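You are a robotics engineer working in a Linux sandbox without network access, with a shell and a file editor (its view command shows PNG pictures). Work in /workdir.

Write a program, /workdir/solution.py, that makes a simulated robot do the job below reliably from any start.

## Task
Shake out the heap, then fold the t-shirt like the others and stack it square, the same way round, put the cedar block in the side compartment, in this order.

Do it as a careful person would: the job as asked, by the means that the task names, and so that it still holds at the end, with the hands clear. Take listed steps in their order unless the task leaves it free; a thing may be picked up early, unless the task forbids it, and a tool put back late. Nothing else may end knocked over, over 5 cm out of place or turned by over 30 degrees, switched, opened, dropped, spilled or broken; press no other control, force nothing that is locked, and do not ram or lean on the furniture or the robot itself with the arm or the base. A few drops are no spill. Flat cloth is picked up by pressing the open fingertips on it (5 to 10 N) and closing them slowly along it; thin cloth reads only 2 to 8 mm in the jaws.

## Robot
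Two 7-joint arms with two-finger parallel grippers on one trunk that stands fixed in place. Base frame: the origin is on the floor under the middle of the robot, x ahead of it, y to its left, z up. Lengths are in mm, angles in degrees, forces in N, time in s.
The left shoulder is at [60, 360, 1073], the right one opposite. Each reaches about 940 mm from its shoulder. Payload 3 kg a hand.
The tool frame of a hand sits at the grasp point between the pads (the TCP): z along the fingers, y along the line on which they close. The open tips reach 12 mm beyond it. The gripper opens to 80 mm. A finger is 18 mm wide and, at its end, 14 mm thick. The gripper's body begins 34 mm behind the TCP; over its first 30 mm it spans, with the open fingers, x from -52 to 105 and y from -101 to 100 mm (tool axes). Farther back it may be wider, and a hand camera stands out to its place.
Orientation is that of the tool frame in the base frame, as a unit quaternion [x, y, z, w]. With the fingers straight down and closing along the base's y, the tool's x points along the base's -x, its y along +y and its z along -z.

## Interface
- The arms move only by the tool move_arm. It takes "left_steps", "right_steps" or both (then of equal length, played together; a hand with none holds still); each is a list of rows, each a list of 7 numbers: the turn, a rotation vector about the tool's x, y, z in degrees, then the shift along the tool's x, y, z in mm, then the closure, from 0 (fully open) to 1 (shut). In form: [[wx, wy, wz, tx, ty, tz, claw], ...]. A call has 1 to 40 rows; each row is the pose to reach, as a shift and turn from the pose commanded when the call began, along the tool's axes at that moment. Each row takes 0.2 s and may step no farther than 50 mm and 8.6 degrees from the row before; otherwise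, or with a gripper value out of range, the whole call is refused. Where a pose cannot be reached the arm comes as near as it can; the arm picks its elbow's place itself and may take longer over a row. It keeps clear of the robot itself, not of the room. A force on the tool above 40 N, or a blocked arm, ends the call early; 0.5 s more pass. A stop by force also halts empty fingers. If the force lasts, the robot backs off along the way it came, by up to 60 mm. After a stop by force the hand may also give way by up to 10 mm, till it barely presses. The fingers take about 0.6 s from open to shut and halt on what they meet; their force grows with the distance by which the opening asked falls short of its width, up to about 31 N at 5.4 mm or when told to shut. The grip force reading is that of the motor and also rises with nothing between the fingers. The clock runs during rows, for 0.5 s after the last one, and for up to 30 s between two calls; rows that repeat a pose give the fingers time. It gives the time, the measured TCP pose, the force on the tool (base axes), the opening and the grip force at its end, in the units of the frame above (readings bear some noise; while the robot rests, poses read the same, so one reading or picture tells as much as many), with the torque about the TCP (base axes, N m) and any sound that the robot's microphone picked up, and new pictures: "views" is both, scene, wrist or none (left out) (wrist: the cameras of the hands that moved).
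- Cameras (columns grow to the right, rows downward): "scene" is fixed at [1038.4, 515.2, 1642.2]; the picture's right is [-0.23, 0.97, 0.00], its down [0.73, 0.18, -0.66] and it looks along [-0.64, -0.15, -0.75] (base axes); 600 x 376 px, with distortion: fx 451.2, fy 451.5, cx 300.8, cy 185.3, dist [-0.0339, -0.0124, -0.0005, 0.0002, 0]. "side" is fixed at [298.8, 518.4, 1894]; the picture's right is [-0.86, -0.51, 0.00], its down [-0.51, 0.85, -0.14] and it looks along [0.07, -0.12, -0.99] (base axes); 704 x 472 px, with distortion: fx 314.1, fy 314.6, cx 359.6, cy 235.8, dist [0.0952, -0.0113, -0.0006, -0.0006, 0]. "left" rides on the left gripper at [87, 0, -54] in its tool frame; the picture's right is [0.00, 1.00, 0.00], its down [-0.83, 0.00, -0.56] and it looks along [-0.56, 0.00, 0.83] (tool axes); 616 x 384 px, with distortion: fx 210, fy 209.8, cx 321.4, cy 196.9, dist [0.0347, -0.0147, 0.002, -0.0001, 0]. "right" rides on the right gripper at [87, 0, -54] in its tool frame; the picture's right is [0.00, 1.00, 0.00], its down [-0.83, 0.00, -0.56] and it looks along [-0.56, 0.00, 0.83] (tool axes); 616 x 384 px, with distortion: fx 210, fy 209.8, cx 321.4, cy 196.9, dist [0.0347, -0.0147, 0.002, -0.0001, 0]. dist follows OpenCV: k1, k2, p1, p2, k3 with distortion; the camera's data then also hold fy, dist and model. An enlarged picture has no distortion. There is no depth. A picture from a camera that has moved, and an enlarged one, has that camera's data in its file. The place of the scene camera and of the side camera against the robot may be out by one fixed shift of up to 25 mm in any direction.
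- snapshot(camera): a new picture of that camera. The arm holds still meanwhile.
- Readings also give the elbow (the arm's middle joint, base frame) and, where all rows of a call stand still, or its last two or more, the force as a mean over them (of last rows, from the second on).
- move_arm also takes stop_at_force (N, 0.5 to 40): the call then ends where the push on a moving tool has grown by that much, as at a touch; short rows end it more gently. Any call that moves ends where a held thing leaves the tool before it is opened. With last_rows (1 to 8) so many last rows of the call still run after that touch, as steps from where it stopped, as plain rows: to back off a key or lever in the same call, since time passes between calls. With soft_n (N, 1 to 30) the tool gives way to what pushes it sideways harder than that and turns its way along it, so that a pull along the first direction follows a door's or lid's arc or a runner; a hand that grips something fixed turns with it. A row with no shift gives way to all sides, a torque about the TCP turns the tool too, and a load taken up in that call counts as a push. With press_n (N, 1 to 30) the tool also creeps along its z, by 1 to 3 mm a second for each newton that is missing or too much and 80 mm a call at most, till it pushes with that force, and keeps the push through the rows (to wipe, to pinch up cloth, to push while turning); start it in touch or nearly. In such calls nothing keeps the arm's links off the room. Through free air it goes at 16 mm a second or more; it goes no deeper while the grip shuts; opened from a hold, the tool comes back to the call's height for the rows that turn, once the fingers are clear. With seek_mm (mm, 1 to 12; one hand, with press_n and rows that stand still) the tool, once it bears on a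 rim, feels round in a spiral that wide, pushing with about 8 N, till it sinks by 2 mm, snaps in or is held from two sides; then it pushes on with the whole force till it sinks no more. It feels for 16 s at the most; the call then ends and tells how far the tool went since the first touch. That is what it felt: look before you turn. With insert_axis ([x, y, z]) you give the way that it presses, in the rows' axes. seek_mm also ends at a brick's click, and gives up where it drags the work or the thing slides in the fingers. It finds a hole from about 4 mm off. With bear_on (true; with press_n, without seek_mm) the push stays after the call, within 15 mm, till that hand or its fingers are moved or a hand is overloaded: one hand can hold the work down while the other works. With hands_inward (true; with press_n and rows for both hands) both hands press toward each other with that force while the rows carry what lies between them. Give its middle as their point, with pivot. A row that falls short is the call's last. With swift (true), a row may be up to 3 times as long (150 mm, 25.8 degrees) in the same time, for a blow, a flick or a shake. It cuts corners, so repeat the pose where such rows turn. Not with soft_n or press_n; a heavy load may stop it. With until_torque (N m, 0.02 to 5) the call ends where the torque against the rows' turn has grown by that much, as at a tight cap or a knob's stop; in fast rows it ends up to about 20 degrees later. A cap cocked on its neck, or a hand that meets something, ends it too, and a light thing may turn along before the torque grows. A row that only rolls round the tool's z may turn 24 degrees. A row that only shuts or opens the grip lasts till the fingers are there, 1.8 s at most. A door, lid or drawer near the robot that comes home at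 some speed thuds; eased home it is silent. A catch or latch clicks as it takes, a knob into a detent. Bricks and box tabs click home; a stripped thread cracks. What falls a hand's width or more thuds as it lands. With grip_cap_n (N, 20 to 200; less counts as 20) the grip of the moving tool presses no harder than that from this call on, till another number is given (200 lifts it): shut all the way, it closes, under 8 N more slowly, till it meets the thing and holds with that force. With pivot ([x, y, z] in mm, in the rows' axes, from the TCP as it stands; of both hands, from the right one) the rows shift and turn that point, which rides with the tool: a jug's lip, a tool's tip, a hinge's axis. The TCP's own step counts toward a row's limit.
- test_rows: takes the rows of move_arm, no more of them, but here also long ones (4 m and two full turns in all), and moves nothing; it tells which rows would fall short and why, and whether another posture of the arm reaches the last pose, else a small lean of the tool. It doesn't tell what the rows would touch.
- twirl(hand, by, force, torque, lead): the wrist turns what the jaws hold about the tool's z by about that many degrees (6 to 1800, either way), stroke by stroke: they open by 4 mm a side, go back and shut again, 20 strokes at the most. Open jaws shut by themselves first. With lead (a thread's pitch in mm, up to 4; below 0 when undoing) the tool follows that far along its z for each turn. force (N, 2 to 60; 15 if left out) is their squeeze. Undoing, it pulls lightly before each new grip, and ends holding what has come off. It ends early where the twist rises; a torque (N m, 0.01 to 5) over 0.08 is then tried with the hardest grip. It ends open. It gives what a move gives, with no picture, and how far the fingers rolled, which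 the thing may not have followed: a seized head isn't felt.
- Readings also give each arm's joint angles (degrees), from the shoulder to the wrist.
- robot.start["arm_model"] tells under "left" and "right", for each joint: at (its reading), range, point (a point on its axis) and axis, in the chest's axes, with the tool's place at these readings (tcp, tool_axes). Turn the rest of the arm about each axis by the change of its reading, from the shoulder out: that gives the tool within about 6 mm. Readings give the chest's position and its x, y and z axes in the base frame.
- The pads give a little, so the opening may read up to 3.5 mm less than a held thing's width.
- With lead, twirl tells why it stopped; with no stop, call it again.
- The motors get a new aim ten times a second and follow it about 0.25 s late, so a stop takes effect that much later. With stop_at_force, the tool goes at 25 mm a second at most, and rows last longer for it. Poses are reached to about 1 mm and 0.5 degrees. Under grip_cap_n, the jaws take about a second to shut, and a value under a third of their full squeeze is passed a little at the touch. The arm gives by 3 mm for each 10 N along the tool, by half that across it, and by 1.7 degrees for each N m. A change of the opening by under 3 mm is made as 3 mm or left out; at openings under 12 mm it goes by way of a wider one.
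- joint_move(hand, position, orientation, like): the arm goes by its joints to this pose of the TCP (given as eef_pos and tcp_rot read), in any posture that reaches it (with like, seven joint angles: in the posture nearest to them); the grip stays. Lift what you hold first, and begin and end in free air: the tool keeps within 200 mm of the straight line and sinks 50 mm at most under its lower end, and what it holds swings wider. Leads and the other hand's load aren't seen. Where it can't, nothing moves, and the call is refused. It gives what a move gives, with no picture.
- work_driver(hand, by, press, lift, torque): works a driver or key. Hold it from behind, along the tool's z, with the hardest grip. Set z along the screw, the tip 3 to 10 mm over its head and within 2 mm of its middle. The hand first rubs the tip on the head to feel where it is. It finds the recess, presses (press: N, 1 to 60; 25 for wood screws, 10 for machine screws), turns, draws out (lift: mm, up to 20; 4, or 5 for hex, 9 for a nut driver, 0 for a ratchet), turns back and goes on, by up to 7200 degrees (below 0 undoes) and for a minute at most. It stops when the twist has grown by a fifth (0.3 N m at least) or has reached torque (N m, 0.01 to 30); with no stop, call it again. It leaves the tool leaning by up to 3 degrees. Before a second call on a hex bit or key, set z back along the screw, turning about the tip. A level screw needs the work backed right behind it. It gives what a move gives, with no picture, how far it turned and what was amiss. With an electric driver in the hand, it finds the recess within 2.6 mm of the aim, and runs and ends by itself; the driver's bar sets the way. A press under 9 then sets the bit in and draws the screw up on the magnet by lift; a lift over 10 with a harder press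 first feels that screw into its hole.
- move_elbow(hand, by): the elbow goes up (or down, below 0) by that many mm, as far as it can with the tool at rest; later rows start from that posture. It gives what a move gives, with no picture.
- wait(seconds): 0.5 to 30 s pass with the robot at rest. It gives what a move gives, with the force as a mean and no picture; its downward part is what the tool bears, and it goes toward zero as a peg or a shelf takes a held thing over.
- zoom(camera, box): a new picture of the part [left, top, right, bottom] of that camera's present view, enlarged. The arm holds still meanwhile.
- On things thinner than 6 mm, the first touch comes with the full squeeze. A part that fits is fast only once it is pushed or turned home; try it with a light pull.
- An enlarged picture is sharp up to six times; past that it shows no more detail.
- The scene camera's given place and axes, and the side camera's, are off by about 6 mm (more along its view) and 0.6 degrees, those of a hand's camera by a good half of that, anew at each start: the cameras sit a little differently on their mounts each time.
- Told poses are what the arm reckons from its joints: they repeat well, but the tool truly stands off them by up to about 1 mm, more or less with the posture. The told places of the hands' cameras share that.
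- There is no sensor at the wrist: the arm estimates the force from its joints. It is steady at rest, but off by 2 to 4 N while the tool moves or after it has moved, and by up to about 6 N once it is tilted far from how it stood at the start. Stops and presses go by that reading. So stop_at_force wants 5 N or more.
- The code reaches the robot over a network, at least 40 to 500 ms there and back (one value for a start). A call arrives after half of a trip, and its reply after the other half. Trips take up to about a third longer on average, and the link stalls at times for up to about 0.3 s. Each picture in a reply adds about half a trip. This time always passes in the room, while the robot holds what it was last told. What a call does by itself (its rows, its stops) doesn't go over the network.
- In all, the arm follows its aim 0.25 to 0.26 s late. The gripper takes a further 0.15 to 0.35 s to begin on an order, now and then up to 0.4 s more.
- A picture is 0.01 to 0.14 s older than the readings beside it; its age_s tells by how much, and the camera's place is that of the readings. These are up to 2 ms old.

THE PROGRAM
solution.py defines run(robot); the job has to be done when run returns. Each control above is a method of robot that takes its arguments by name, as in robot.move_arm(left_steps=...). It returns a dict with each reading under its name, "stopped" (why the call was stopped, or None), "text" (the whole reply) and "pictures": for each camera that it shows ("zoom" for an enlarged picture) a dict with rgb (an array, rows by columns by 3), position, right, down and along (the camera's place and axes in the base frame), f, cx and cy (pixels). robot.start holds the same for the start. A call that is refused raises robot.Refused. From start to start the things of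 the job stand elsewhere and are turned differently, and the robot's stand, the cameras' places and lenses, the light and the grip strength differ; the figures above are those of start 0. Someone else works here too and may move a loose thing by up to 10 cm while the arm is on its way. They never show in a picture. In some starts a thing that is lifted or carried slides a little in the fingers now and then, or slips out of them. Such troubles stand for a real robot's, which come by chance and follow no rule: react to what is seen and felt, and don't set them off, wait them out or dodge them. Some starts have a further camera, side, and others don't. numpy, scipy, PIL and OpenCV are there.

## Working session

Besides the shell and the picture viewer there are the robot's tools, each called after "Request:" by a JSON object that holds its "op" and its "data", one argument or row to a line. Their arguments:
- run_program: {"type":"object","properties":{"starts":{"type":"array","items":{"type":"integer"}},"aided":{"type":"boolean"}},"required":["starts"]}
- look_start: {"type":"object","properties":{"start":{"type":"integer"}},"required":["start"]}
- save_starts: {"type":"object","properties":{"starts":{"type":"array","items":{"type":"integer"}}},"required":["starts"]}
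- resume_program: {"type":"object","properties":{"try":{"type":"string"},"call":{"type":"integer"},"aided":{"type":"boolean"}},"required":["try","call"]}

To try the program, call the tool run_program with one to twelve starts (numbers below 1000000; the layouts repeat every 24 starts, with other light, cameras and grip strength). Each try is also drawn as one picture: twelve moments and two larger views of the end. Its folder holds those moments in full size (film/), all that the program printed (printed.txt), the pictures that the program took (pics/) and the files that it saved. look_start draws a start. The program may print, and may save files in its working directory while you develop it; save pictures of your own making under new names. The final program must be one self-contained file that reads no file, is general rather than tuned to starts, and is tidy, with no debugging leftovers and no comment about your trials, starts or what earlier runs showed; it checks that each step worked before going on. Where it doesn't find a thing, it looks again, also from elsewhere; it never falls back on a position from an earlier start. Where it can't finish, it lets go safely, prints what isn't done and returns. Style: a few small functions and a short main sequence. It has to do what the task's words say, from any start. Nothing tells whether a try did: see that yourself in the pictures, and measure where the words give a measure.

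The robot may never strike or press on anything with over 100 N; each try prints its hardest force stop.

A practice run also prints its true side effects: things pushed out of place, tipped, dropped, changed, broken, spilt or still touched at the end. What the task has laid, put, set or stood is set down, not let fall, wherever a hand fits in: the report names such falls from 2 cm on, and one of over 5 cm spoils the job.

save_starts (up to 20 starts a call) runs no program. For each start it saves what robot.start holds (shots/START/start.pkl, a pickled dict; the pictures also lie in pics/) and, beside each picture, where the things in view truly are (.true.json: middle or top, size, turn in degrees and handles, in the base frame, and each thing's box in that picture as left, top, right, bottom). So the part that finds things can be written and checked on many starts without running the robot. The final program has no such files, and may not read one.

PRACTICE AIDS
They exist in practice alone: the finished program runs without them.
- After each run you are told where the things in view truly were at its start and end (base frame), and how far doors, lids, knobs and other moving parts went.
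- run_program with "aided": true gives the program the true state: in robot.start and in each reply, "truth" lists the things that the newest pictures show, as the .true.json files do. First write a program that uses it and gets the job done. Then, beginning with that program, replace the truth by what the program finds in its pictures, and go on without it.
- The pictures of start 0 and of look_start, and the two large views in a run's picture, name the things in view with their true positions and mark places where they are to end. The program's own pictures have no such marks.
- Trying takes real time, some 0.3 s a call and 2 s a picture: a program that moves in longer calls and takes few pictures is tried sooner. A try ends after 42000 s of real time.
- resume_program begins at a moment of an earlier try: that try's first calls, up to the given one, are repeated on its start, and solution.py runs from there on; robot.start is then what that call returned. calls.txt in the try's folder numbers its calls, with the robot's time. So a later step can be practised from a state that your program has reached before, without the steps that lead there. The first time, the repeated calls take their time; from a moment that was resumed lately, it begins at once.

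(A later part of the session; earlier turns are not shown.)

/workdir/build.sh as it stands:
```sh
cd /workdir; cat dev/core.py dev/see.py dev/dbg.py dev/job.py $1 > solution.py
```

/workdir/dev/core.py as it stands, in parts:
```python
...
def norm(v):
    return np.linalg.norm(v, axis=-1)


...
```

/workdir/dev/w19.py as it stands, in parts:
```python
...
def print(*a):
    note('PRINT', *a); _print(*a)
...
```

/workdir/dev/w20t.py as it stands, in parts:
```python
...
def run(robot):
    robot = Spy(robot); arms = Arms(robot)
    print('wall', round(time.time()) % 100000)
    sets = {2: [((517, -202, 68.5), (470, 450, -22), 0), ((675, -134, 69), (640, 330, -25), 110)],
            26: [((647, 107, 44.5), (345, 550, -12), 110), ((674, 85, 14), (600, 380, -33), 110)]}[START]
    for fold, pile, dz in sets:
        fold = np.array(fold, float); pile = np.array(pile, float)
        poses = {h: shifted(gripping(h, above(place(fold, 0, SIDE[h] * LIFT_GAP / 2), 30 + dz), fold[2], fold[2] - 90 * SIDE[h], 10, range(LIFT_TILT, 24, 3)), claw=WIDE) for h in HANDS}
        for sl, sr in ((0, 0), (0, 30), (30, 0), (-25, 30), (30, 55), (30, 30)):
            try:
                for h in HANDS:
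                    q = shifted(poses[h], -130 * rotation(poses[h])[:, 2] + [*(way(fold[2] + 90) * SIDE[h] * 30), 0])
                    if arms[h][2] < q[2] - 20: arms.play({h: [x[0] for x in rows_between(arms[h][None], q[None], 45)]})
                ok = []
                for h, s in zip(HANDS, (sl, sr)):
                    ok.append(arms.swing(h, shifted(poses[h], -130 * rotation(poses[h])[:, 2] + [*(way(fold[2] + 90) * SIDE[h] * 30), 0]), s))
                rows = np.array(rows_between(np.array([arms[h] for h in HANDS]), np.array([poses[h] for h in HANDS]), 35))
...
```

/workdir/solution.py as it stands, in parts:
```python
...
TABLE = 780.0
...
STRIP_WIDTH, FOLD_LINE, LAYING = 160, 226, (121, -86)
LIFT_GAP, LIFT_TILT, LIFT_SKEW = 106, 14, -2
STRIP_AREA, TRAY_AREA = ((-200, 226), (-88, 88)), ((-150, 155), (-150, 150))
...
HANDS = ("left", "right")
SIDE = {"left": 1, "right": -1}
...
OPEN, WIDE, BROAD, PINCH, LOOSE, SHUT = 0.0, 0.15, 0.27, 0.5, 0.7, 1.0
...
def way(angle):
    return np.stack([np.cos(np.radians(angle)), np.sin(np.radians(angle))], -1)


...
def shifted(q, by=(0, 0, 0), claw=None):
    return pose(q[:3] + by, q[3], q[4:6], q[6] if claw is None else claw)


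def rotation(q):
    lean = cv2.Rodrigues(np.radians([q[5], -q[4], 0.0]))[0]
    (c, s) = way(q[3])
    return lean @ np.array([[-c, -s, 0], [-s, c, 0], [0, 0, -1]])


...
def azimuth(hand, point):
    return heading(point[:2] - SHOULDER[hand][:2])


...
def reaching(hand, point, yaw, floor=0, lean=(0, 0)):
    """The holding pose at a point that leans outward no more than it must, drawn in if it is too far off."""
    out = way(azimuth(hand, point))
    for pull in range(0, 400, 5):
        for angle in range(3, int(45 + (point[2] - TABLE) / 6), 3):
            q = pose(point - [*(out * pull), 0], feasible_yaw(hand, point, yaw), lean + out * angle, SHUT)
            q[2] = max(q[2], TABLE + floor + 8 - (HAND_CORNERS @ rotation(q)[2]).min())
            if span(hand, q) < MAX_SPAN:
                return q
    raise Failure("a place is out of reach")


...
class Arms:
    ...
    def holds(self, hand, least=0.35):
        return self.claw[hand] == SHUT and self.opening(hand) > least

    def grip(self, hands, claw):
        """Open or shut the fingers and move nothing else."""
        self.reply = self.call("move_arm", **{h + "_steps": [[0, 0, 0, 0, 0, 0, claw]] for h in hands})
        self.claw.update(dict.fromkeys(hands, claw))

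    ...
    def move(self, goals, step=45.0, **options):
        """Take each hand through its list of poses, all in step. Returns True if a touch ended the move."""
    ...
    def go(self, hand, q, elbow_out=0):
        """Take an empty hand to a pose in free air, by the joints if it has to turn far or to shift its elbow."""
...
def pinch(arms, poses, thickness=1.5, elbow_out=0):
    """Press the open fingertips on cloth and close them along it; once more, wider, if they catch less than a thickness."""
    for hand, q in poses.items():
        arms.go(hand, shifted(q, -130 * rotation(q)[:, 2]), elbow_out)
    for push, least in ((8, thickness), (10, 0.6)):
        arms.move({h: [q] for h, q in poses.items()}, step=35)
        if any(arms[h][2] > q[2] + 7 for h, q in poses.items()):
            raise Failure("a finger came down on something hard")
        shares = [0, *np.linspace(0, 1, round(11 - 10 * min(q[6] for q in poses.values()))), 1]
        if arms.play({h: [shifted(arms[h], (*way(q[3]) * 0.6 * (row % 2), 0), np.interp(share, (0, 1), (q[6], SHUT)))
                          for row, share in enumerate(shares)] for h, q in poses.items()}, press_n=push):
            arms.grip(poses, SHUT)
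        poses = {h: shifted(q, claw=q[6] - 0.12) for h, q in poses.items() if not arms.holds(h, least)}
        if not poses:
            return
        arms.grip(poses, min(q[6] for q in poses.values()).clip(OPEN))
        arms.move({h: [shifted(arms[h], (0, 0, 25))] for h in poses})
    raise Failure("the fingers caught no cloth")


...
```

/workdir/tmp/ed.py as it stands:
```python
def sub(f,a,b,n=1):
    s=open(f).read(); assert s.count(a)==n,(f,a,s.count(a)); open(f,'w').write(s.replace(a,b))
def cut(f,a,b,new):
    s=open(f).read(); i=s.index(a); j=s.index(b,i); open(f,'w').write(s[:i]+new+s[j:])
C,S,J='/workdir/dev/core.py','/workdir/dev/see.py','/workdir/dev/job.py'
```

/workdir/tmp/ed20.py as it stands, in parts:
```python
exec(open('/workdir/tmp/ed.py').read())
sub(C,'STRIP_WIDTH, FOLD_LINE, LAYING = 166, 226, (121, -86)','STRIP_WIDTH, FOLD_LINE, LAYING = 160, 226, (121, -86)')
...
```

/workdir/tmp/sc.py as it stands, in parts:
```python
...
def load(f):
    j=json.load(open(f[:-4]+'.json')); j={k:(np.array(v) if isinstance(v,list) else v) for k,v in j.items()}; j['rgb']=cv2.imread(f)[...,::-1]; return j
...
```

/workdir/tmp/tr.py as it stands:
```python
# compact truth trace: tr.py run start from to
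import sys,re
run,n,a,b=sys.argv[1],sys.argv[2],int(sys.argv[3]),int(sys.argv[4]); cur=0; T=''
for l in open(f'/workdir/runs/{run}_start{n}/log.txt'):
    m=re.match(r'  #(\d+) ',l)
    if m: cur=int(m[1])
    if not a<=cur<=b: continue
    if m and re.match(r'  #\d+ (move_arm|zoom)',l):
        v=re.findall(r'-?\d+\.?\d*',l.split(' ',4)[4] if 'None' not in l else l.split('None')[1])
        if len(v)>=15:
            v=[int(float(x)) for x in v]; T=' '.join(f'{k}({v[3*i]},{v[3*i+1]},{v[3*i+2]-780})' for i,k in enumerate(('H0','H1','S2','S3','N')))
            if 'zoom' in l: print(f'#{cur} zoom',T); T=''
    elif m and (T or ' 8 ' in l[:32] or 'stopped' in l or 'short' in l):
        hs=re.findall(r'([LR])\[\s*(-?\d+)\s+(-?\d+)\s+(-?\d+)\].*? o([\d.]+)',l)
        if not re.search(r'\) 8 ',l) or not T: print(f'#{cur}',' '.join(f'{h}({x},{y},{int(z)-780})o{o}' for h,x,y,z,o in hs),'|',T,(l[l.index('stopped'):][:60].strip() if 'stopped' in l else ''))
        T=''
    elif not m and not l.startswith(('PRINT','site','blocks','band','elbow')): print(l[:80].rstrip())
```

```bash
cd /workdir && ls runs/020_start2 runs/020_start2/film | head -40
```

```text
runs/020_start2:
001_left.pkl
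002_right.pkl
calls.txt
film
film.png
log.txt
pics
printed.txt
solution.py

runs/020_start2/film:
00_0s.png
01_12s.png
02_23s.png
03_35s.png
04_47s.png
05_61s.png
06_78s.png
07_94s.png
08_105s.png
09_119s.png
10_136s.png
11_149s.png
```

```bash
cd /workdir && python3 - <<'EOF'
exec(open('/workdir/tmp/ed.py').read())
sub(C,'LIFT_GAP, LIFT_TILT, LIFT_SKEW = 106, 14, -2','LIFT_GAP, LIFT_TILT, LIFT_SKEW = 116, 14, -2')
sub(C,'''    """The holding pose at a point that leans outward no more than it must, drawn in if it is too far off."""
    out = way(azimuth(hand, point))
    for pull in range(0, 400, 5):
        for angle in range(3, int(45 + (point[2] - TABLE) / 6), 3):
''','''    """The holding pose at a point, drawn in if it is too far off.

    It leans outward as far as it must to reach, and to keep the wrist on the arm's own side.
    """
    out, least = way(azimuth(hand, point)), np.clip((40 - SIDE[hand] * point[1]) / 10, 3, 21)
    for pull in range(0, 400, 5):
        for angle in np.arange(least, 45 + (point[2] - TABLE) / 6, 3):
''')
sub(J,'''        poses = {h: shifted(q, claw=q[6] - 0.12) for h, q in poses.items() if not arms.holds(h, least)}
        if not poses:
            return
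        arms.grip(poses, min(q[6] for q in poses.values()).clip(OPEN))
        arms.move({h: [shifted(arms[h], (0, 0, 25))] for h in poses})
''','''        poses = {h: shifted(q, claw=max(q[6] - 0.12, OPEN)) for h, q in poses.items() if not arms.holds(h, least)}
        if not poses:
            return
        arms.grip(poses, float(min(q[6] for q in poses.values())))
''')
f='/workdir/dev/w20t.py'
cut(f,'    sets = {','    for fold, pile','''    sets = [((517, -202, 68.5), (470, 450, -22), 0), ((521, -178, 70), (488, 470, -21), 0), ((640, -134, 69), (640, 330, -25), 70)]
''')
cut(f,'        for sl, sr in','        try:\n            top','''        for h in HANDS: arms.go(h, shifted(poses[h], -130 * rotation(poses[h])[:, 2]), 30)
        arms.move({h: [poses[h]] for h in HANDS}, step=35)
        arms.move({h: [shifted(poses[h], 13 * rotation(poses[h])[:, 2], SHUT)] for h in HANDS}, step=35)
''')
EOF
sh build.sh dev/w20t.py && python3 -c "import ast;ast.parse(open('/workdir/solution.py').read())" && tail -28 solution.py
```

```text
FILM = False
import re
def check_hold(arms, hands): pass
def run(robot):
    robot = Spy(robot); arms = Arms(robot)
    print('wall', round(time.time()) % 100000)
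    sets = [((517, -202, 68.5), (470, 450, -22), 0), ((521, -178, 70), (488, 470, -21), 0), ((640, -134, 69), (640, 330, -25), 70)]
    for fold, pile, dz in sets:
        fold = np.array(fold, float); pile = np.array(pile, float)
        poses = {h: shifted(gripping(h, above(place(fold, 0, SIDE[h] * LIFT_GAP / 2), 30 + dz), fold[2], fold[2] - 90 * SIDE[h], 10, range(LIFT_TILT, 24, 3)), claw=WIDE) for h in HANDS}
        for h in HANDS: arms.go(h, shifted(poses[h], -130 * rotation(poses[h])[:, 2]), 30)
        arms.move({h: [poses[h]] for h in HANDS}, step=35)
        arms.move({h: [shifted(poses[h], 13 * rotation(poses[h])[:, 2], SHUT)] for h in HANDS}, step=35)
        try:
            top = PILE_HEIGHT + FOLD_LINE; across = pile[2] + 90
            here, now, gap = held_line(arms)
            first, last = (place(pile, ahead) for ahead in LAYING)
            carry(arms, [(here, 100 + dz)], now, gap + 3, tilt=LIFT_TILT, step=25)
            carry(arms, [(here, top + 30)], now, gap + 3, tilt=LIFT_TILT, step=30)
            carry(arms, [(first, top + 25)] * 3, across, gap + 3, tilt=LIFT_TILT, step=30)
            print('first', held_line(arms), first)
            carry(arms, [(first, top + 5)] * 2 + [(last, PILE_HEIGHT + 30 + (dz if pile[0] > 550 else 0))], across, gap + 3, TRAY_HEIGHT, LIFT_TILT, step=25)
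            print('last', held_line(arms), last, [np.int32(arms.reply[h + '_joint angles']).tolist() for h in HANDS])
            arms.let_go(HANDS)
        except Exception as e:
            print('carry FAIL', str(e)[:200])
        for h in ('right', 'left'): arms.go(h, viewing(h, above((640, 400 * SIDE[h]), 0), 480, 0))
    print('wall', round(time.time()) % 100000)
```

Request:
{"op": "run_program", "data": {
  "starts": [2],
  "aided": true
}}

```text
start 2: the program ran to its end; ended at 114 s after 44 calls; force stops 0; side effects: none; picture: runs/022_start2/film.png
truly, at the start (base frame, mm): yellow t-shirt middle [734.0, -437.0, 806.0], its own corners (two of the hem, then the upper outer ends) [[717.0, -429.0, 781.0], [747.0, -489.0, 781.0], [766.0, -527.0, 785.0], [673.0, -359.0, 781.0]], the middle of its top edge [727.0, -552.0, 781.0], 24% lying open; cedar block middle [667.0, -99.0, 791.0], turned -70.0 degrees; side compartment top [799.0, 508.0, 785.0], turned -97.0 degrees; checked napkin middle [785.0, -167.0, 803.0], its own corners [[875.0, -199.0, 807.0], [805.0, -238.0, 796.0], [773.0, -245.0, 794.0], [714.0, -127.0, 780.0]], 25% lying open
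truly, at the end (base frame, mm): yellow t-shirt middle [734.0, -437.0, 806.0], its own corners (two of the hem, then the upper outer ends) [[717.0, -429.0, 781.0], [747.0, -489.0, 781.0], [766.0, -527.0, 785.0], [673.0, -359.0, 781.0]], the middle of its top edge [727.0, -552.0, 781.0], 24% lying open; cedar block middle [667.0, -99.0, 791.0], turned -70.0 degrees; side compartment top [799.0, 508.0, 785.0], turned -97.0 degrees
truly, parts that move: sorting table right drawer slides from 0 (shut) to 288 (open) mm: 0 at the start, 0 to 0 on the way, 0 at the end; sorting table middle drawer slides from 0 (shut) to 288 (open) mm: 0 at the start, 0 to 0 on the way, 0 at the end; sorting table left drawer slides from 0 (shut) to 288 (open) mm: 0 at the start, 0 to 0 on the way, 0 at the end
wall 22209
first (array([581.5, 405.2]), np.float64(69.00932573291058), np.float64(114.1804711848747)) [582.2 404.7]
last (array([390.6, 481.4]), np.float64(66.88178695924478), np.float64(112.32604328471649)) [390.3 482.2] [[-18, 2, -9, 151, 17, 34, -155], [58, 60, 12, 70, -27, 15, 18]]
first (array([599. , 426.8]), np.float64(67.56024961062036), np.float64(115.00826057288228)) [601.  426.6]
last (array([408.2, 501. ]), np.float64(69.14102532494066), np.float64(112.90230289945379)) [407.7 500.8] [[-30, 5, 1, 147, 15, 35, -152], [58, 66, 14, 59, -24, 20, 9]]
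first (array([749.4, 279.1]), np.float64(65.37450294014522), np.float64(112.33458950830773)) [749.7 278.9]
last (array([562.3, 365.4]), np.float64(65.36090264098392), np.float64(111.77709962241816)) [562.1 366.3] [[-81, 39, 75, 125, -32, 53, -101], [42, 48, 14, 81, -18, 16, 0]]
wall 22486
```

```bash
cd /workdir; sed -e 's/F\[[^]]*\]//g' -e 's/ hand out of reach, approached as far as the arm can://' -e 's/  */ /g' runs/022_start2/log.txt | cut -c1-230 | sed -n '3,50p'
```

```text
 #3 t=2.7 (10) joint_move L[ 433 -169 936] o80.1 j[ 14 30 46 111 -44 42 64] 
 #4 t=4.1 (13) 1 L[ 434 -169 937] o68.0 j[ 14 30 46 111 -44 42 63] 
 #5 t=8.5 (22) joint_move R[ 600 -234 937] o80.1 j[ -31 23 45 115 -10 60 -140] 
 #6 t=9.8 (25) 1 R[ 600 -236 936] o68.0 j[ -31 23 45 115 -10 60 -140] 
 #7 t=11.7 (30) 6 L[ 464 -181 810] o68.0 j[ 22 46 34 102 -56 36 70] R[ 572 -222 809] o68.0 j[ -25 34 38 122 -19 44 -134] 
 #8 t=13.6 (36) 1 L[ 465 -182 797] o0.0 j[ 28 46 28 102 -52 32 68] R[ 568 -223 798] o0.0 j[ -25 35 37 122 -20 43 -133] 
 #9 t=15.1 (40) 4 L[ 464 -181 880] o0.0 j[ 34 32 15 112 -75 10 94] R[ 569 -224 880] o0.0 j[ -31 24 45 126 -12 46 -137] 
 #10 t=17.2 (44) 7 L[ 463 -181 1083] o0.0 j[ 17 12 38 116 -33 24 57] R[ 570 -223 1082] o0.0 j[ -38 2 51 114 7 73 -148] 
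 #11 t=24.1 (57) 31 L[ 602 458 1077] o0.0 j[ -11 3 -3 113 12 69 -131] R[ 561 352 1078] o0.0 j[ 40 50 24 58 -21 40 -6] 
 #12 t=28.3 (67) 14 L[413 533 856] o0.0 j[ -18 3 -10 152 17 34 -155] R[369 430 857] o0.0 j[ 58 60 13 71 -27 16 18] 
 #13 t=30.4 (73) 1 L[412 534 856] o24.1 j[ -18 3 -10 152 17 34 -155] R[369 430 857] o24.1 j[ 58 60 13 71 -27 16 18] 
 #14 t=32.3 (79) 4 L[414 543 985] o80.1 j[ -20 -15 -11 147 8 56 -148] R[359 406 979] o79.5 j[ 53 44 19 83 -27 22 18] 
 #15 t=35.9 (90) joint_move R[ 677 -398 1182] o79.5 j[ -1 26 -2 64 0 108 -4] 
 #16 t=40.1 (99) joint_move L[ 677 398 1182] o80.1 j[ 2 26 -8 64 2 108 -5] 
 #17 t=42.7 (105) joint_move L[ 436 -147 936] o80.1 j[ 8 29 50 115 -46 42 66] 
 #18 t=44.0 (109) 1 L[ 438 -147 936] o68.0 j[ 8 29 50 114 -46 42 65] 
 #19 t=48.8 (118) joint_move R[ 605 -209 936] o79.5 j[ -28 25 45 113 -10 61 -138] 
 #20 t=50.1 (123) 1 R[ 605 -208 937] o67.5 j[ -28 25 44 112 -11 62 -138] 
 #21 t=52.0 (127) 6 L[ 467 -159 810] o68.0 j[ 18 45 37 106 -60 36 72] R[ 576 -197 810] o67.5 j[ -22 35 38 120 -19 45 -132] 
 #22 t=53.6 (132) 1 L[ 469 -159 797] o0.0 j[ 19 47 35 105 -61 35 73] R[ 573 -198 796] o0.0 j[ -21 37 37 119 -20 44 -132] 
 #23 t=55.1 (135) 4 L[ 468 -159 879] o0.0 j[ 21 33 28 114 -83 16 98] R[ 574 -199 880] o0.0 j[ -28 26 44 123 -13 48 -136] 
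 #24 t=57.1 (141) 7 L[ 468 -158 1083] o0.0 j[ 0 12 53 118 -36 26 58] R[ 574 -197 1082] o0.0 j[ -36 5 52 112 5 73 -146] 
 #25 t=64.0 (160) 31 L[ 621 480 1076] o0.0 j[ -24 8 8 108 11 71 -130] R[ 577 374 1076] o0.0 j[ 43 56 22 50 -20 37 -8] 
 #26 t=67.7 (170) 14 L[428 554 856] o0.0 j[ -31 6 1 148 16 36 -152] R[388 448 855] o0.0 j[ 59 66 14 60 -24 20 9] 
 #27 t=68.9 (174) 1 L[428 554 856] o24.1 j[ -31 6 1 148 16 36 -152] R[388 448 855] o24.1 j[ 59 66 14 60 -24 20 9] 
 #28 t=70.9 (177) 4 L[430 562 985] o80.1 j[ -36 -11 5 143 12 56 -148] R[379 424 977] o79.8 j[ 55 48 17 75 -23 24 10] 
 #29 t=74.5 (189) joint_move R[ 677 -398 1183] o79.8 j[ 0 26 -5 64 0 107 -4] 
 #30 t=78.7 (199) joint_move L[ 677 398 1183] o80.1 j[ -1 26 -4 64 0 108 -4] 
 #31 t=81.0 (205) joint_move L[ 556 -102 1006] o80.1 j[ 2 28 47 104 -35 48 45] 
 #32 t=82.4 (208) 1 L[ 557 -102 1006] o68.0 j[ 2 28 47 104 -35 48 44] 
 #33 t=87.0 (221) joint_move R[ 723 -166 1007] o79.8 j[ -12 43 39 73 -16 83 -134] 
 #34 t=88.4 (224) 1 R[ 724 -167 1006] o67.8 j[ -12 43 39 72 -16 83 -134] 
 #35 t=89.8 (227) 4 L[ 585 -114 880] o68.0 j[ 10 43 37 98 -46 40 50] R[ 694 -155 880] o67.8 j[ -13 46 37 87 -19 66 -132] 
 #36 t=91.5 (230) 1 L[ 588 -114 867] o0.0 j[ 11 44 36 97 -47 39 50] R[ 691 -154 867] o0.0 j[ -13 47 37 88 -19 65 -132] 
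 #37 t=93.1 (234) 4 L[ 587 -114 950] o0.0 j[ 9 32 35 107 -52 24 58] R[ 693 -154 950] o0.0 j[ -17 39 42 90 -17 68 -132] 
 #38 t=94.7 (239) 5 L[ 588 -114 1082] o0.0 j[ 0 22 47 104 -36 36 45] R[ 692 -154 1082] o0.0 j[ -17 33 44 79 -13 84 -132] 
 #39 t=101.6 (253) 31 L[ 773 330 1075] o0.0 j[-39 50 63 70 -30 83 -98] R[ 726 228 1077] o0.0 j[ 30 55 22 50 -14 41 -20] 
 #40 t=104.7 (260) 12 L[586 416 926] o0.0 j[ -82 39 76 126 -33 53 -102] R[539 315 926] o0.0 j[ 42 49 15 82 -19 17 1] 
 #41 t=105.9 (263) 1 L[586 417 926] o24.1 j[ -82 39 76 126 -33 54 -102] R[538 315 926] o24.1 j[ 42 49 15 82 -19 17 1] 
 #42 t=107.8 (267) 4 L[ 588 427 1056] o79.8 j[ -94 34 93 118 -24 69 -105] R[ 525 293 1048] o79.8 j[ 38 34 19 88 -16 25 -1] 
 #43 t=110.4 (272) 9 R[ 679 -398 1180] o79.8 j[ -6 27 4 63 -3 108 -2] 
 #44 t=114.0 (280) joint_move L[ 677 398 1182] o79.8 j[ 0 26 -4 63 0 108 -4] 
```

```bash
cd /workdir && cat > tmp/np.py <<'EOF'
import pickle,glob,sys,numpy as np
for d in sys.argv[1:]:
  for dd in sorted(glob.glob(f'/workdir/runs/{d}*')):
    last={}
    for f in sorted(glob.glob(dd+'/[0-9][0-9][0-9]_*.pkl')):
        r=pickle.load(open(f,'rb'))
        for t in r.get('truth') or []:
            if t['name'] in('yellow t-shirt','side compartment') or 'centre' not in t: continue
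            c=np.array(t['centre'])
            if t['name'] in last and np.linalg.norm(c-last[t['name']][0])>6: print(dd[14:],t['name'],last[t['name']][1],'->',f[-20:].split('/')[-1][:3],last[t['name']][0],c)
            last[t['name']]=(c,f.split('/')[-1][:3])
EOF
python3 tmp/np.py 018 019 | tail -30
```

```text
019_start183 photo slide 117 -> 117 [ 800. -490.  781.] [ 800. -555.  781.]
019_start183 folded t-shirt 068 -> 134 [704. 514. 795.] [697. 509. 816.]
019_start183 folded t-shirt 134 -> 134 [697. 509. 816.] [704. 514. 795.]
019_start183 battery 102 -> 134 [ 900. -230.  805.] [ 840. -140.  805.]
019_start183 folded t-shirt 134 -> 137 [704. 514. 795.] [697. 509. 816.]
019_start183 folded t-shirt 137 -> 137 [697. 509. 816.] [704. 514. 795.]
019_start183 photo slide 117 -> 137 [ 800. -555.  781.] [ 800. -490.  781.]
019_start183 photo slide 137 -> 137 [ 800. -490.  781.] [ 800. -555.  781.]
019_start183 folded t-shirt 137 -> 139 [704. 514. 795.] [697. 509. 816.]
019_start183 folded t-shirt 139 -> 139 [697. 509. 816.] [704. 514. 795.]
019_start183 photo slide 137 -> 139 [ 800. -555.  781.] [ 800. -490.  781.]
019_start183 photo slide 139 -> 139 [ 800. -490.  781.] [ 800. -555.  781.]
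019_start183 folded t-shirt 139 -> 148 [704. 514. 795.] [600. 387. 816.]
019_start183 folded t-shirt 148 -> 148 [600. 387. 816.] [608. 389. 795.]
019_start183 linen tray 139 -> 148 [696. 480. 791.] [587. 360. 791.]
019_start183 photo slide 139 -> 148 [ 800. -555.  781.] [ 800. -490.  781.]
019_start183 photo slide 148 -> 148 [ 800. -490.  781.] [ 800. -555.  781.]
019_start183 folded t-shirt 148 -> 163 [608. 389. 795.] [600. 387. 816.]
019_start183 folded t-shirt 163 -> 163 [600. 387. 816.] [608. 389. 795.]
019_start183 photo slide 148 -> 163 [ 800. -555.  781.] [ 800. -490.  781.]
019_start183 photo slide 163 -> 163 [ 800. -490.  781.] [ 800. -555.  781.]
019_start183 folded t-shirt 163 -> 165 [608. 389. 795.] [600. 387. 816.]
019_start183 folded t-shirt 165 -> 165 [600. 387. 816.] [608. 389. 795.]
019_start183 photo slide 163 -> 165 [ 800. -555.  781.] [ 800. -490.  781.]
019_start183 photo slide 165 -> 165 [ 800. -490.  781.] [ 800. -555.  781.]
019_start183 folded t-shirt 165 -> 174 [608. 389. 795.] [697. 513. 816.]
019_start183 folded t-shirt 174 -> 174 [697. 513. 816.] [703. 518. 795.]
019_start183 linen tray 165 -> 174 [587. 360. 791.] [696. 483. 791.]
019_start183 photo slide 165 -> 174 [ 800. -555.  781.] [ 800. -490.  781.]
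019_start183 photo slide 174 -> 174 [ 800. -490.  781.] [ 800. -555.  781.]
```

```bash
cd /workdir && python3 tmp/np.py 018 019 | grep -i "napkin\|block" | tail -20; python3 - <<'EOF'
import pickle,glob
for f in sorted(glob.glob('/workdir/runs/019_start183/[0-9][0-9][0-9]_*.pkl')):
    r=pickle.load(open(f,'rb'))
    for t in r.get('truth') or []:
        if 'napkin' in t['name']: print(f[-16:].split('/')[-1][:3],t['centre'],end='; ')
EOF
python3 - <<'EOF'
import pickle,glob
r=pickle.load(open('/workdir/runs/019_start183/163_'+glob.glob('/workdir/runs/019_start183/163_*')[0].split('163_')[1],'rb'))
for t in r['truth']: print({k:v for k,v in t.items() if k!='box'})
EOF
```

```text
018_start146 cedar block 146 -> 155 [674. -18. 791.] [741. 520. 796.]
018_start147 checked napkin 051 -> 084 [605. 365. 803.] [610. 337. 802.]
018_start147 cedar block 239 -> 248 [480. 340. 791.] [154. 779. 796.]
018_start148 cedar block 221 -> 230 [ 607. -148.  791.] [748. 440. 796.]
018_start152 cedar block 212 -> 221 [466. 190. 791.] [566. 754. 796.]
018_start153 cedar block 218 -> 227 [640. -46. 791.] [695. 529. 796.]
018_start155 cedar block 135 -> 145 [ 565. -395.  791.] [637. 208. 796.]
018_start157 cedar block 181 -> 190 [461. 201. 791.] [540. 829. 796.]
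018_start159 checked napkin 203 -> 216 [ 685. -266.  802.] [ 679. -271.  801.]
018_start159 cedar block 236 -> 245 [ 593. -198.  791.] [615. 380. 796.]
018_start167 cedar block 235 -> 244 [ 654. -102.  791.] [721. 500. 796.]
019_start171 checked napkin 051 -> 064 [604. 367. 803.] [605. 340. 801.]
019_start171 checked napkin 149 -> 176 [607. 338. 801.] [613. 333. 799.]
019_start173 checked napkin 090 -> 119 [ 735. -117.  803.] [ 741. -125.  802.]
019_start173 checked napkin 229 -> 242 [ 741. -125.  802.] [ 734. -136.  802.]
019_start176 checked napkin 159 -> 193 [585. 132. 803.] [581. 138. 799.]
019_start176 checked napkin 193 -> 202 [581. 138. 799.] [552. 104. 800.]
019_start177 checked napkin 062 -> 098 [ 735. -117.  803.] [ 736. -123.  802.]
019_start181 checked napkin 050 -> 063 [585. 132. 803.] [584. 126. 801.]
019_start183 checked napkin 102 -> 116 [ 685. -267.  803.] [ 687. -305.  802.]
001 [685.0, -267.0, 803.0]; 002 [685.0, -267.0, 803.0]; 006 [685.0, -267.0, 803.0]; 007 [685.0, -267.0, 803.0]; 009 [685.0, -267.0, 803.0]; 010 [685.0, -267.0, 803.0]; 012 [685.0, -267.0, 803.0]; 013 [685.0, -267.0, 803.0]; 014 [685.0, -267.0, 803.0]; 037 [685.0, -267.0, 803.0]; 056 [685.0, -267.0, 803.0]; 077 [685.0, -267.0, 803.0]; 090 [685.0, -267.0, 803.0]; 102 [685.0, -267.0, 803.0]; 116 [687.0, -305.0, 802.0]; 117 [687.0, -305.0, 802.0]; 137 [687.0, -305.0, 802.0]; 139 [687.0, -305.0, 802.0]; 148 [687.0, -305.0, 802.0]; 163 [687.0, -305.0, 802.0]; 165 [687.0, -305.0, 802.0]; 174 [687.0, -305.0, 802.0]; {'name': 'yellow t-shirt', 'centre': [600.0, 395.0, 843.0], 'corners': [[470.0, 380.0, 836.0], [626.0, 267.0, 836.0], [736.0, 397.0, 844.0], [566.0, 509.0, 840.0]], 'top_z': 865.0, 'own_corners': [[701.0, 383.0, 835.0], [639.0, 328.0, 838.0], [639.0, 379.0, 830.0], [648.0, 337.0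, 853.0]], 'lies_open': 0.26, 'neck': [667.0, 330.0, 828.0]}
{'name': 'cedar block', 'centre': [593.0, -198.0, 791.0], 'size': [34.0, 70.0, 22.0], 'yaw': -95.0, 'tilt': 0, 'foot_top_z': [780.0, 802.0]}
{'name': 'side compartment', 'top': [520.0, 269.0, 785.0], 'size': [60.0, 284.0], 'yaw': -126.0}
{'name': 'folded t-shirt', 'centre': [600.0, 387.0, 816.0], 'size': [189.0, 229.0, 21.0], 'yaw': -125.0, 'tilt': 0, 'foot_top_z': [806.0, 826.0]}
{'name': 'folded t-shirt', 'centre': [608.0, 389.0, 795.0], 'size': [189.0, 229.0, 21.0], 'yaw': -127.0, 'tilt': 0, 'foot_top_z': [785.0, 806.0]}
{'name': 'linen tray', 'centre': [587.0, 360.0, 791.0], 'size': [300.0, 300.0, 22.0], 'yaw': -126.0, 'tilt': 0, 'foot_top_z': [780.0, 802.0]}
{'name': 'checked napkin', 'centre': [687.0, -305.0, 802.0], 'corners': [[576.0, -290.0, 788.0], [717.0, -389.0, 819.0], [786.0, -346.0, 801.0], [622.0, -225.0, 780.0]], 'top_z': 839.0, 'own_corners': [[783.0, -361.0, 809.0], [708.0, -382.0, 793.0], [656.0, -386.0, 782.0], [622.0, -225.0, 780.0]], 'lies_open': 0.32}
{'name': 'photo slide', 'centre': [800.0, -490.0, 781.0], 'size': [50.0, 50.0, 3.0], 'yaw': -91.0, 'tilt': 0, 'foot_top_z': [780.0, 783.0]}
{'name': 'coin saucer', 'centre': [870.0, -360.0, 789.0], 'size': [170.0, 170.0, 18.0], 'yaw': 90.0, 'tilt': 0, 'foot_top_z': [780.0, 798.0]}
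{'name': 'photo slide', 'centre': [800.0, -555.0, 781.0], 'size': [50.0, 50.0, 3.0], 'yaw': -84.0, 'tilt': 0, 'foot_top_z': [780.0, 783.0]}
```

```bash
cd /workdir && python3 tmp/tr.py 019 183 100 117 2>&1 | cut -c1-190 | tail -30; cat tmp/sc2.py | head -30; python3 tmp/sc2.py 019 4 450 183:103,104,105,106,107,108,109,111 2>&1 | tail -3
```

```text
#102 zoom H0(703,-239,109) H1(719,-65,2) S2(855,19,27) S3(560,-53,1) N(735,112,2)
tip left [650.2  43.4] 55 [0.]
#105 L(651,42,15)o2.2 |  
#106 L(650,49,466)o2.2 R(708,-246,469)o3.5 | H0(705,-244,454) H1(724,-253,184) S2(719,28,134) S3(603,-20,344) N(630,90,345) 
#107 L(733,228,471)o2.2 R(673,-63,471)o3.5 | H0(671,-60,456) H1(668,-70,187) S2(784,196,136) S3(667,175,350) N(719,277,352) 
#108 L(739,262,470)o2.2 R(667,-98,470)o3.5 |  stopped in row 2 (left hand): the force on the tool changed
taut 308 367
#111 L(576,288,23)o2.2 R(509,-58,22)o3.5 | H0(507,-56,6) H1(776,-99,5) S2(901,196,12) S3(606,207,1) N(679,301,2) 
#116 zoom H0(513,-51,9) H1(776,-99,5) S2(903,198,7) S3(606,207,1) N(679,301,2)
flat 0.83 [663.  105.1  78. ]
#117 zoom H0(513,-51,9) H1(776,-99,5) S2(903,198,7) S3(606,207,1) N(679,301,2)
neck [681.8 320.6  81.7] [768.  -96.4] 219 [-217.9   70.2] [49.]
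# scene crops by call number: sc2.py run cols half start:call,call ...
from sc import *
def scenes(run,n):
    L=open(f'runs/{run}_start{n}/log.txt').read().split('\n'); fs=sorted(glob.glob(f'runs/{run}_start{n}/pics/*_scene.png'))[1:]
    cs=[(int(re.match(r'  #(\d+)',l)[1]),l) for l in L if re.match(r'  #\d+ move_arm None',l)]
    return {c:(f,l) for (c,l),f in zip(cs,fs)}
if __name__=='__main__':
    run=sys.argv[1]; ims=[]; cols=int(sys.argv[2]); half=int(sys.argv[3]); w=1900//cols
    for a in sys.argv[4:]:
        n,cs=a.split(':'); S=scenes(run,n)
        for c in cs.split(','):
            f,l=S[int(c)]; im=crop(f,half=half,w=w); cv2.putText(im,'#'+c,(3,34),0,.6,(0,255,255),1); ims.append(im)
    while len(ims)%cols: ims.append(0*ims[0])
    cv2.imwrite('tmp/a.png',np.vstack([np.hstack(ims[i:i+cols]) for i in range(0,len(ims),cols)]))
    f,l=S[int(c)]; im=crop(f,half=half,w=w); cv2.putText(im,'#'+c,(3,34),0,.6,(0,255,255),1); ims.append(im)
        ~^^^^^^^^
KeyError: 103
```

View /workdir/tmp/a.png

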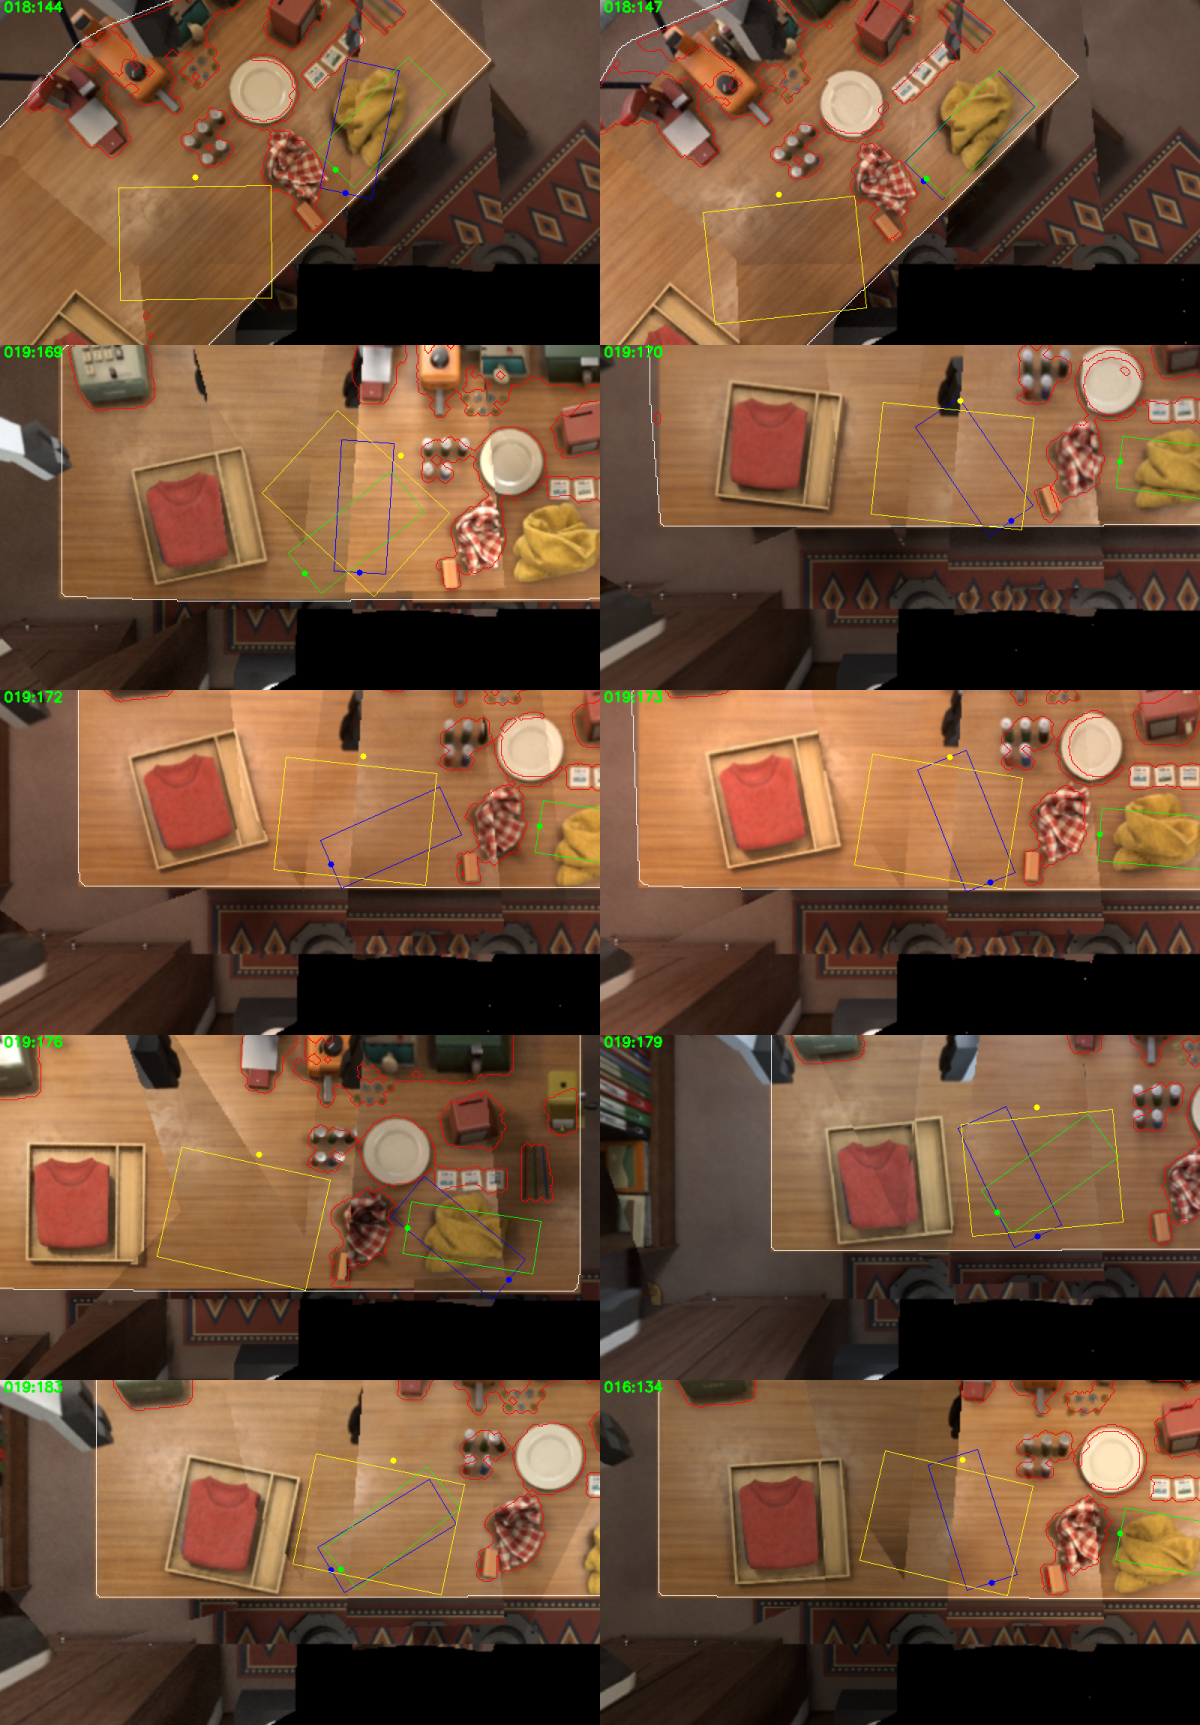

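```bash
cd /workdir && python3 tmp/tr.py 019 171 50 64 2>&1 | cut -c1-170 | tail -12; echo; python3 tmp/tr.py 019 176 184 203 2>&1 | cut -c1-170 | tail -22; grep -n "#19[3-9] t\|#20[0-2] t" runs/019_start176/log.txt | sed -e 's/  */ /g' | cut -c1-150
```

```text
#51 zoom H0(515,352,119) H1(619,527,33) S2(613,715,10) S3(359,452,1) N(481,673,2)
tip left [427.8 615. ] 32 [0.]
#54 L(429,615,15)o7.6 |  
#55 L(428,617,161)o0.0 R(534,348,238)o2.9 | H0(516,350,231) H1(625,446,35) S2(604,650,9) S3(394,357,1) N(479,588,2) stopped in row 4 (left hand): the held thing left the 
AGAIN stopped in row 4 (left hand): the held thing left the tool; the commanded
#61 R(699,184,501)o2.9 | H0(684,183,488) H1(737,246,208) S2(687,210,31) S3(705,168,204) N(674,181,108) 
#62 R(844,-102,212)o2.9 | H0(825,-107,206) H1(857,102,36) S2(728,184,6) S3(833,-13,1) N(738,113,2) 
#64 zoom H0(825,-107,206) H1(857,102,36) S2(728,184,6) S3(833,-13,1) N(738,113,2)
tip left [739.7 225.2] 32 [0.]

#184 L(424,-257,529)o3.1 | H0(355,-190,126) H1(364,-262,128) S2(410,-288,344) S3(464,-198,295) N(439,-258,455) 
#188 L(647,15,31)o3.1 | H0(452,-69,21) H1(483,-165,14) S2(638,-18,7) S3(650,77,7) N(680,39,18) 
#193 zoom H0(452,-69,21) H1(483,-165,13) S2(639,-19,9) S3(650,78,7) N(681,41,18)
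tip right [ 483.5 -146.3] 32 [0.]
#196 R(484,-145,16)o3.7 |  
#197 R(483,-142,567)o3.7 | H0(480,-65,288) H1(480,-145,557) S2(447,-206,245) S3(469,-157,76) N(552,-144,134) 
#199 R(522,-70,500)o3.7 | H0(459,-50,213) H1(519,-72,490) S2(552,-136,171) S3(487,-111,10) N(559,-77,61) 
#200 R(504,-389,210)o3.7 | H0(467,-343,2) H1(502,-392,200) S2(533,-233,8) S3(500,-76,1) N(557,-84,12) 
#202 zoom H0(467,-343,2) H1(502,-392,200) S2(533,-233,8) S3(500,-76,1) N(557,-84,12)
tip left [506.1 -18.1] 32 [0.]
291: #194 t=508.4 (12982) 2 R[ 484 -146 933] F[0 2 1] o40.0 j[ 24 0 3 142 0 38 0] 
292: #195 t=510.5 (12997) 6 R[ 484 -146 804] F[-2 1 1] o40.0 j[ 24 19 2 142 -2 20 2] 
293: #196 t=514.2 (13119) 8 R[ 484 -145 796] F[-2 2 8] o3.7 j[ 23 20 3 141 -2 18 1] 
296: #197 t=518.2 (13241) 13 R[ 483 -142 1347] F[-1 1 -2] o3.7 j[ 22 -12 5 92 1 98 0] 
298: #198 t=520.9 (13308) 8 R[ 483 -142 1346] F[-1 1 0] o3.7 j[ 21 -12 6 92 1 98 0] 
300: #199 t=523.1 (13365) 5 R[ 522 -70 1280] F[-1 2 1] o3.7 j[23 -4 9 93 0 88 0] 
302: #200 t=526.8 (13471) 13 R[ 504 -389 990] F[-1 2 0] o3.7 j[ 11 -13 -15 146 -4 43 -33] 
303: #201 t=531.0 (13578) joint_move L[ 537 -139 1055] F[3 2 1] o80.0 j[44 38 3 63 -2 92 1] 
```

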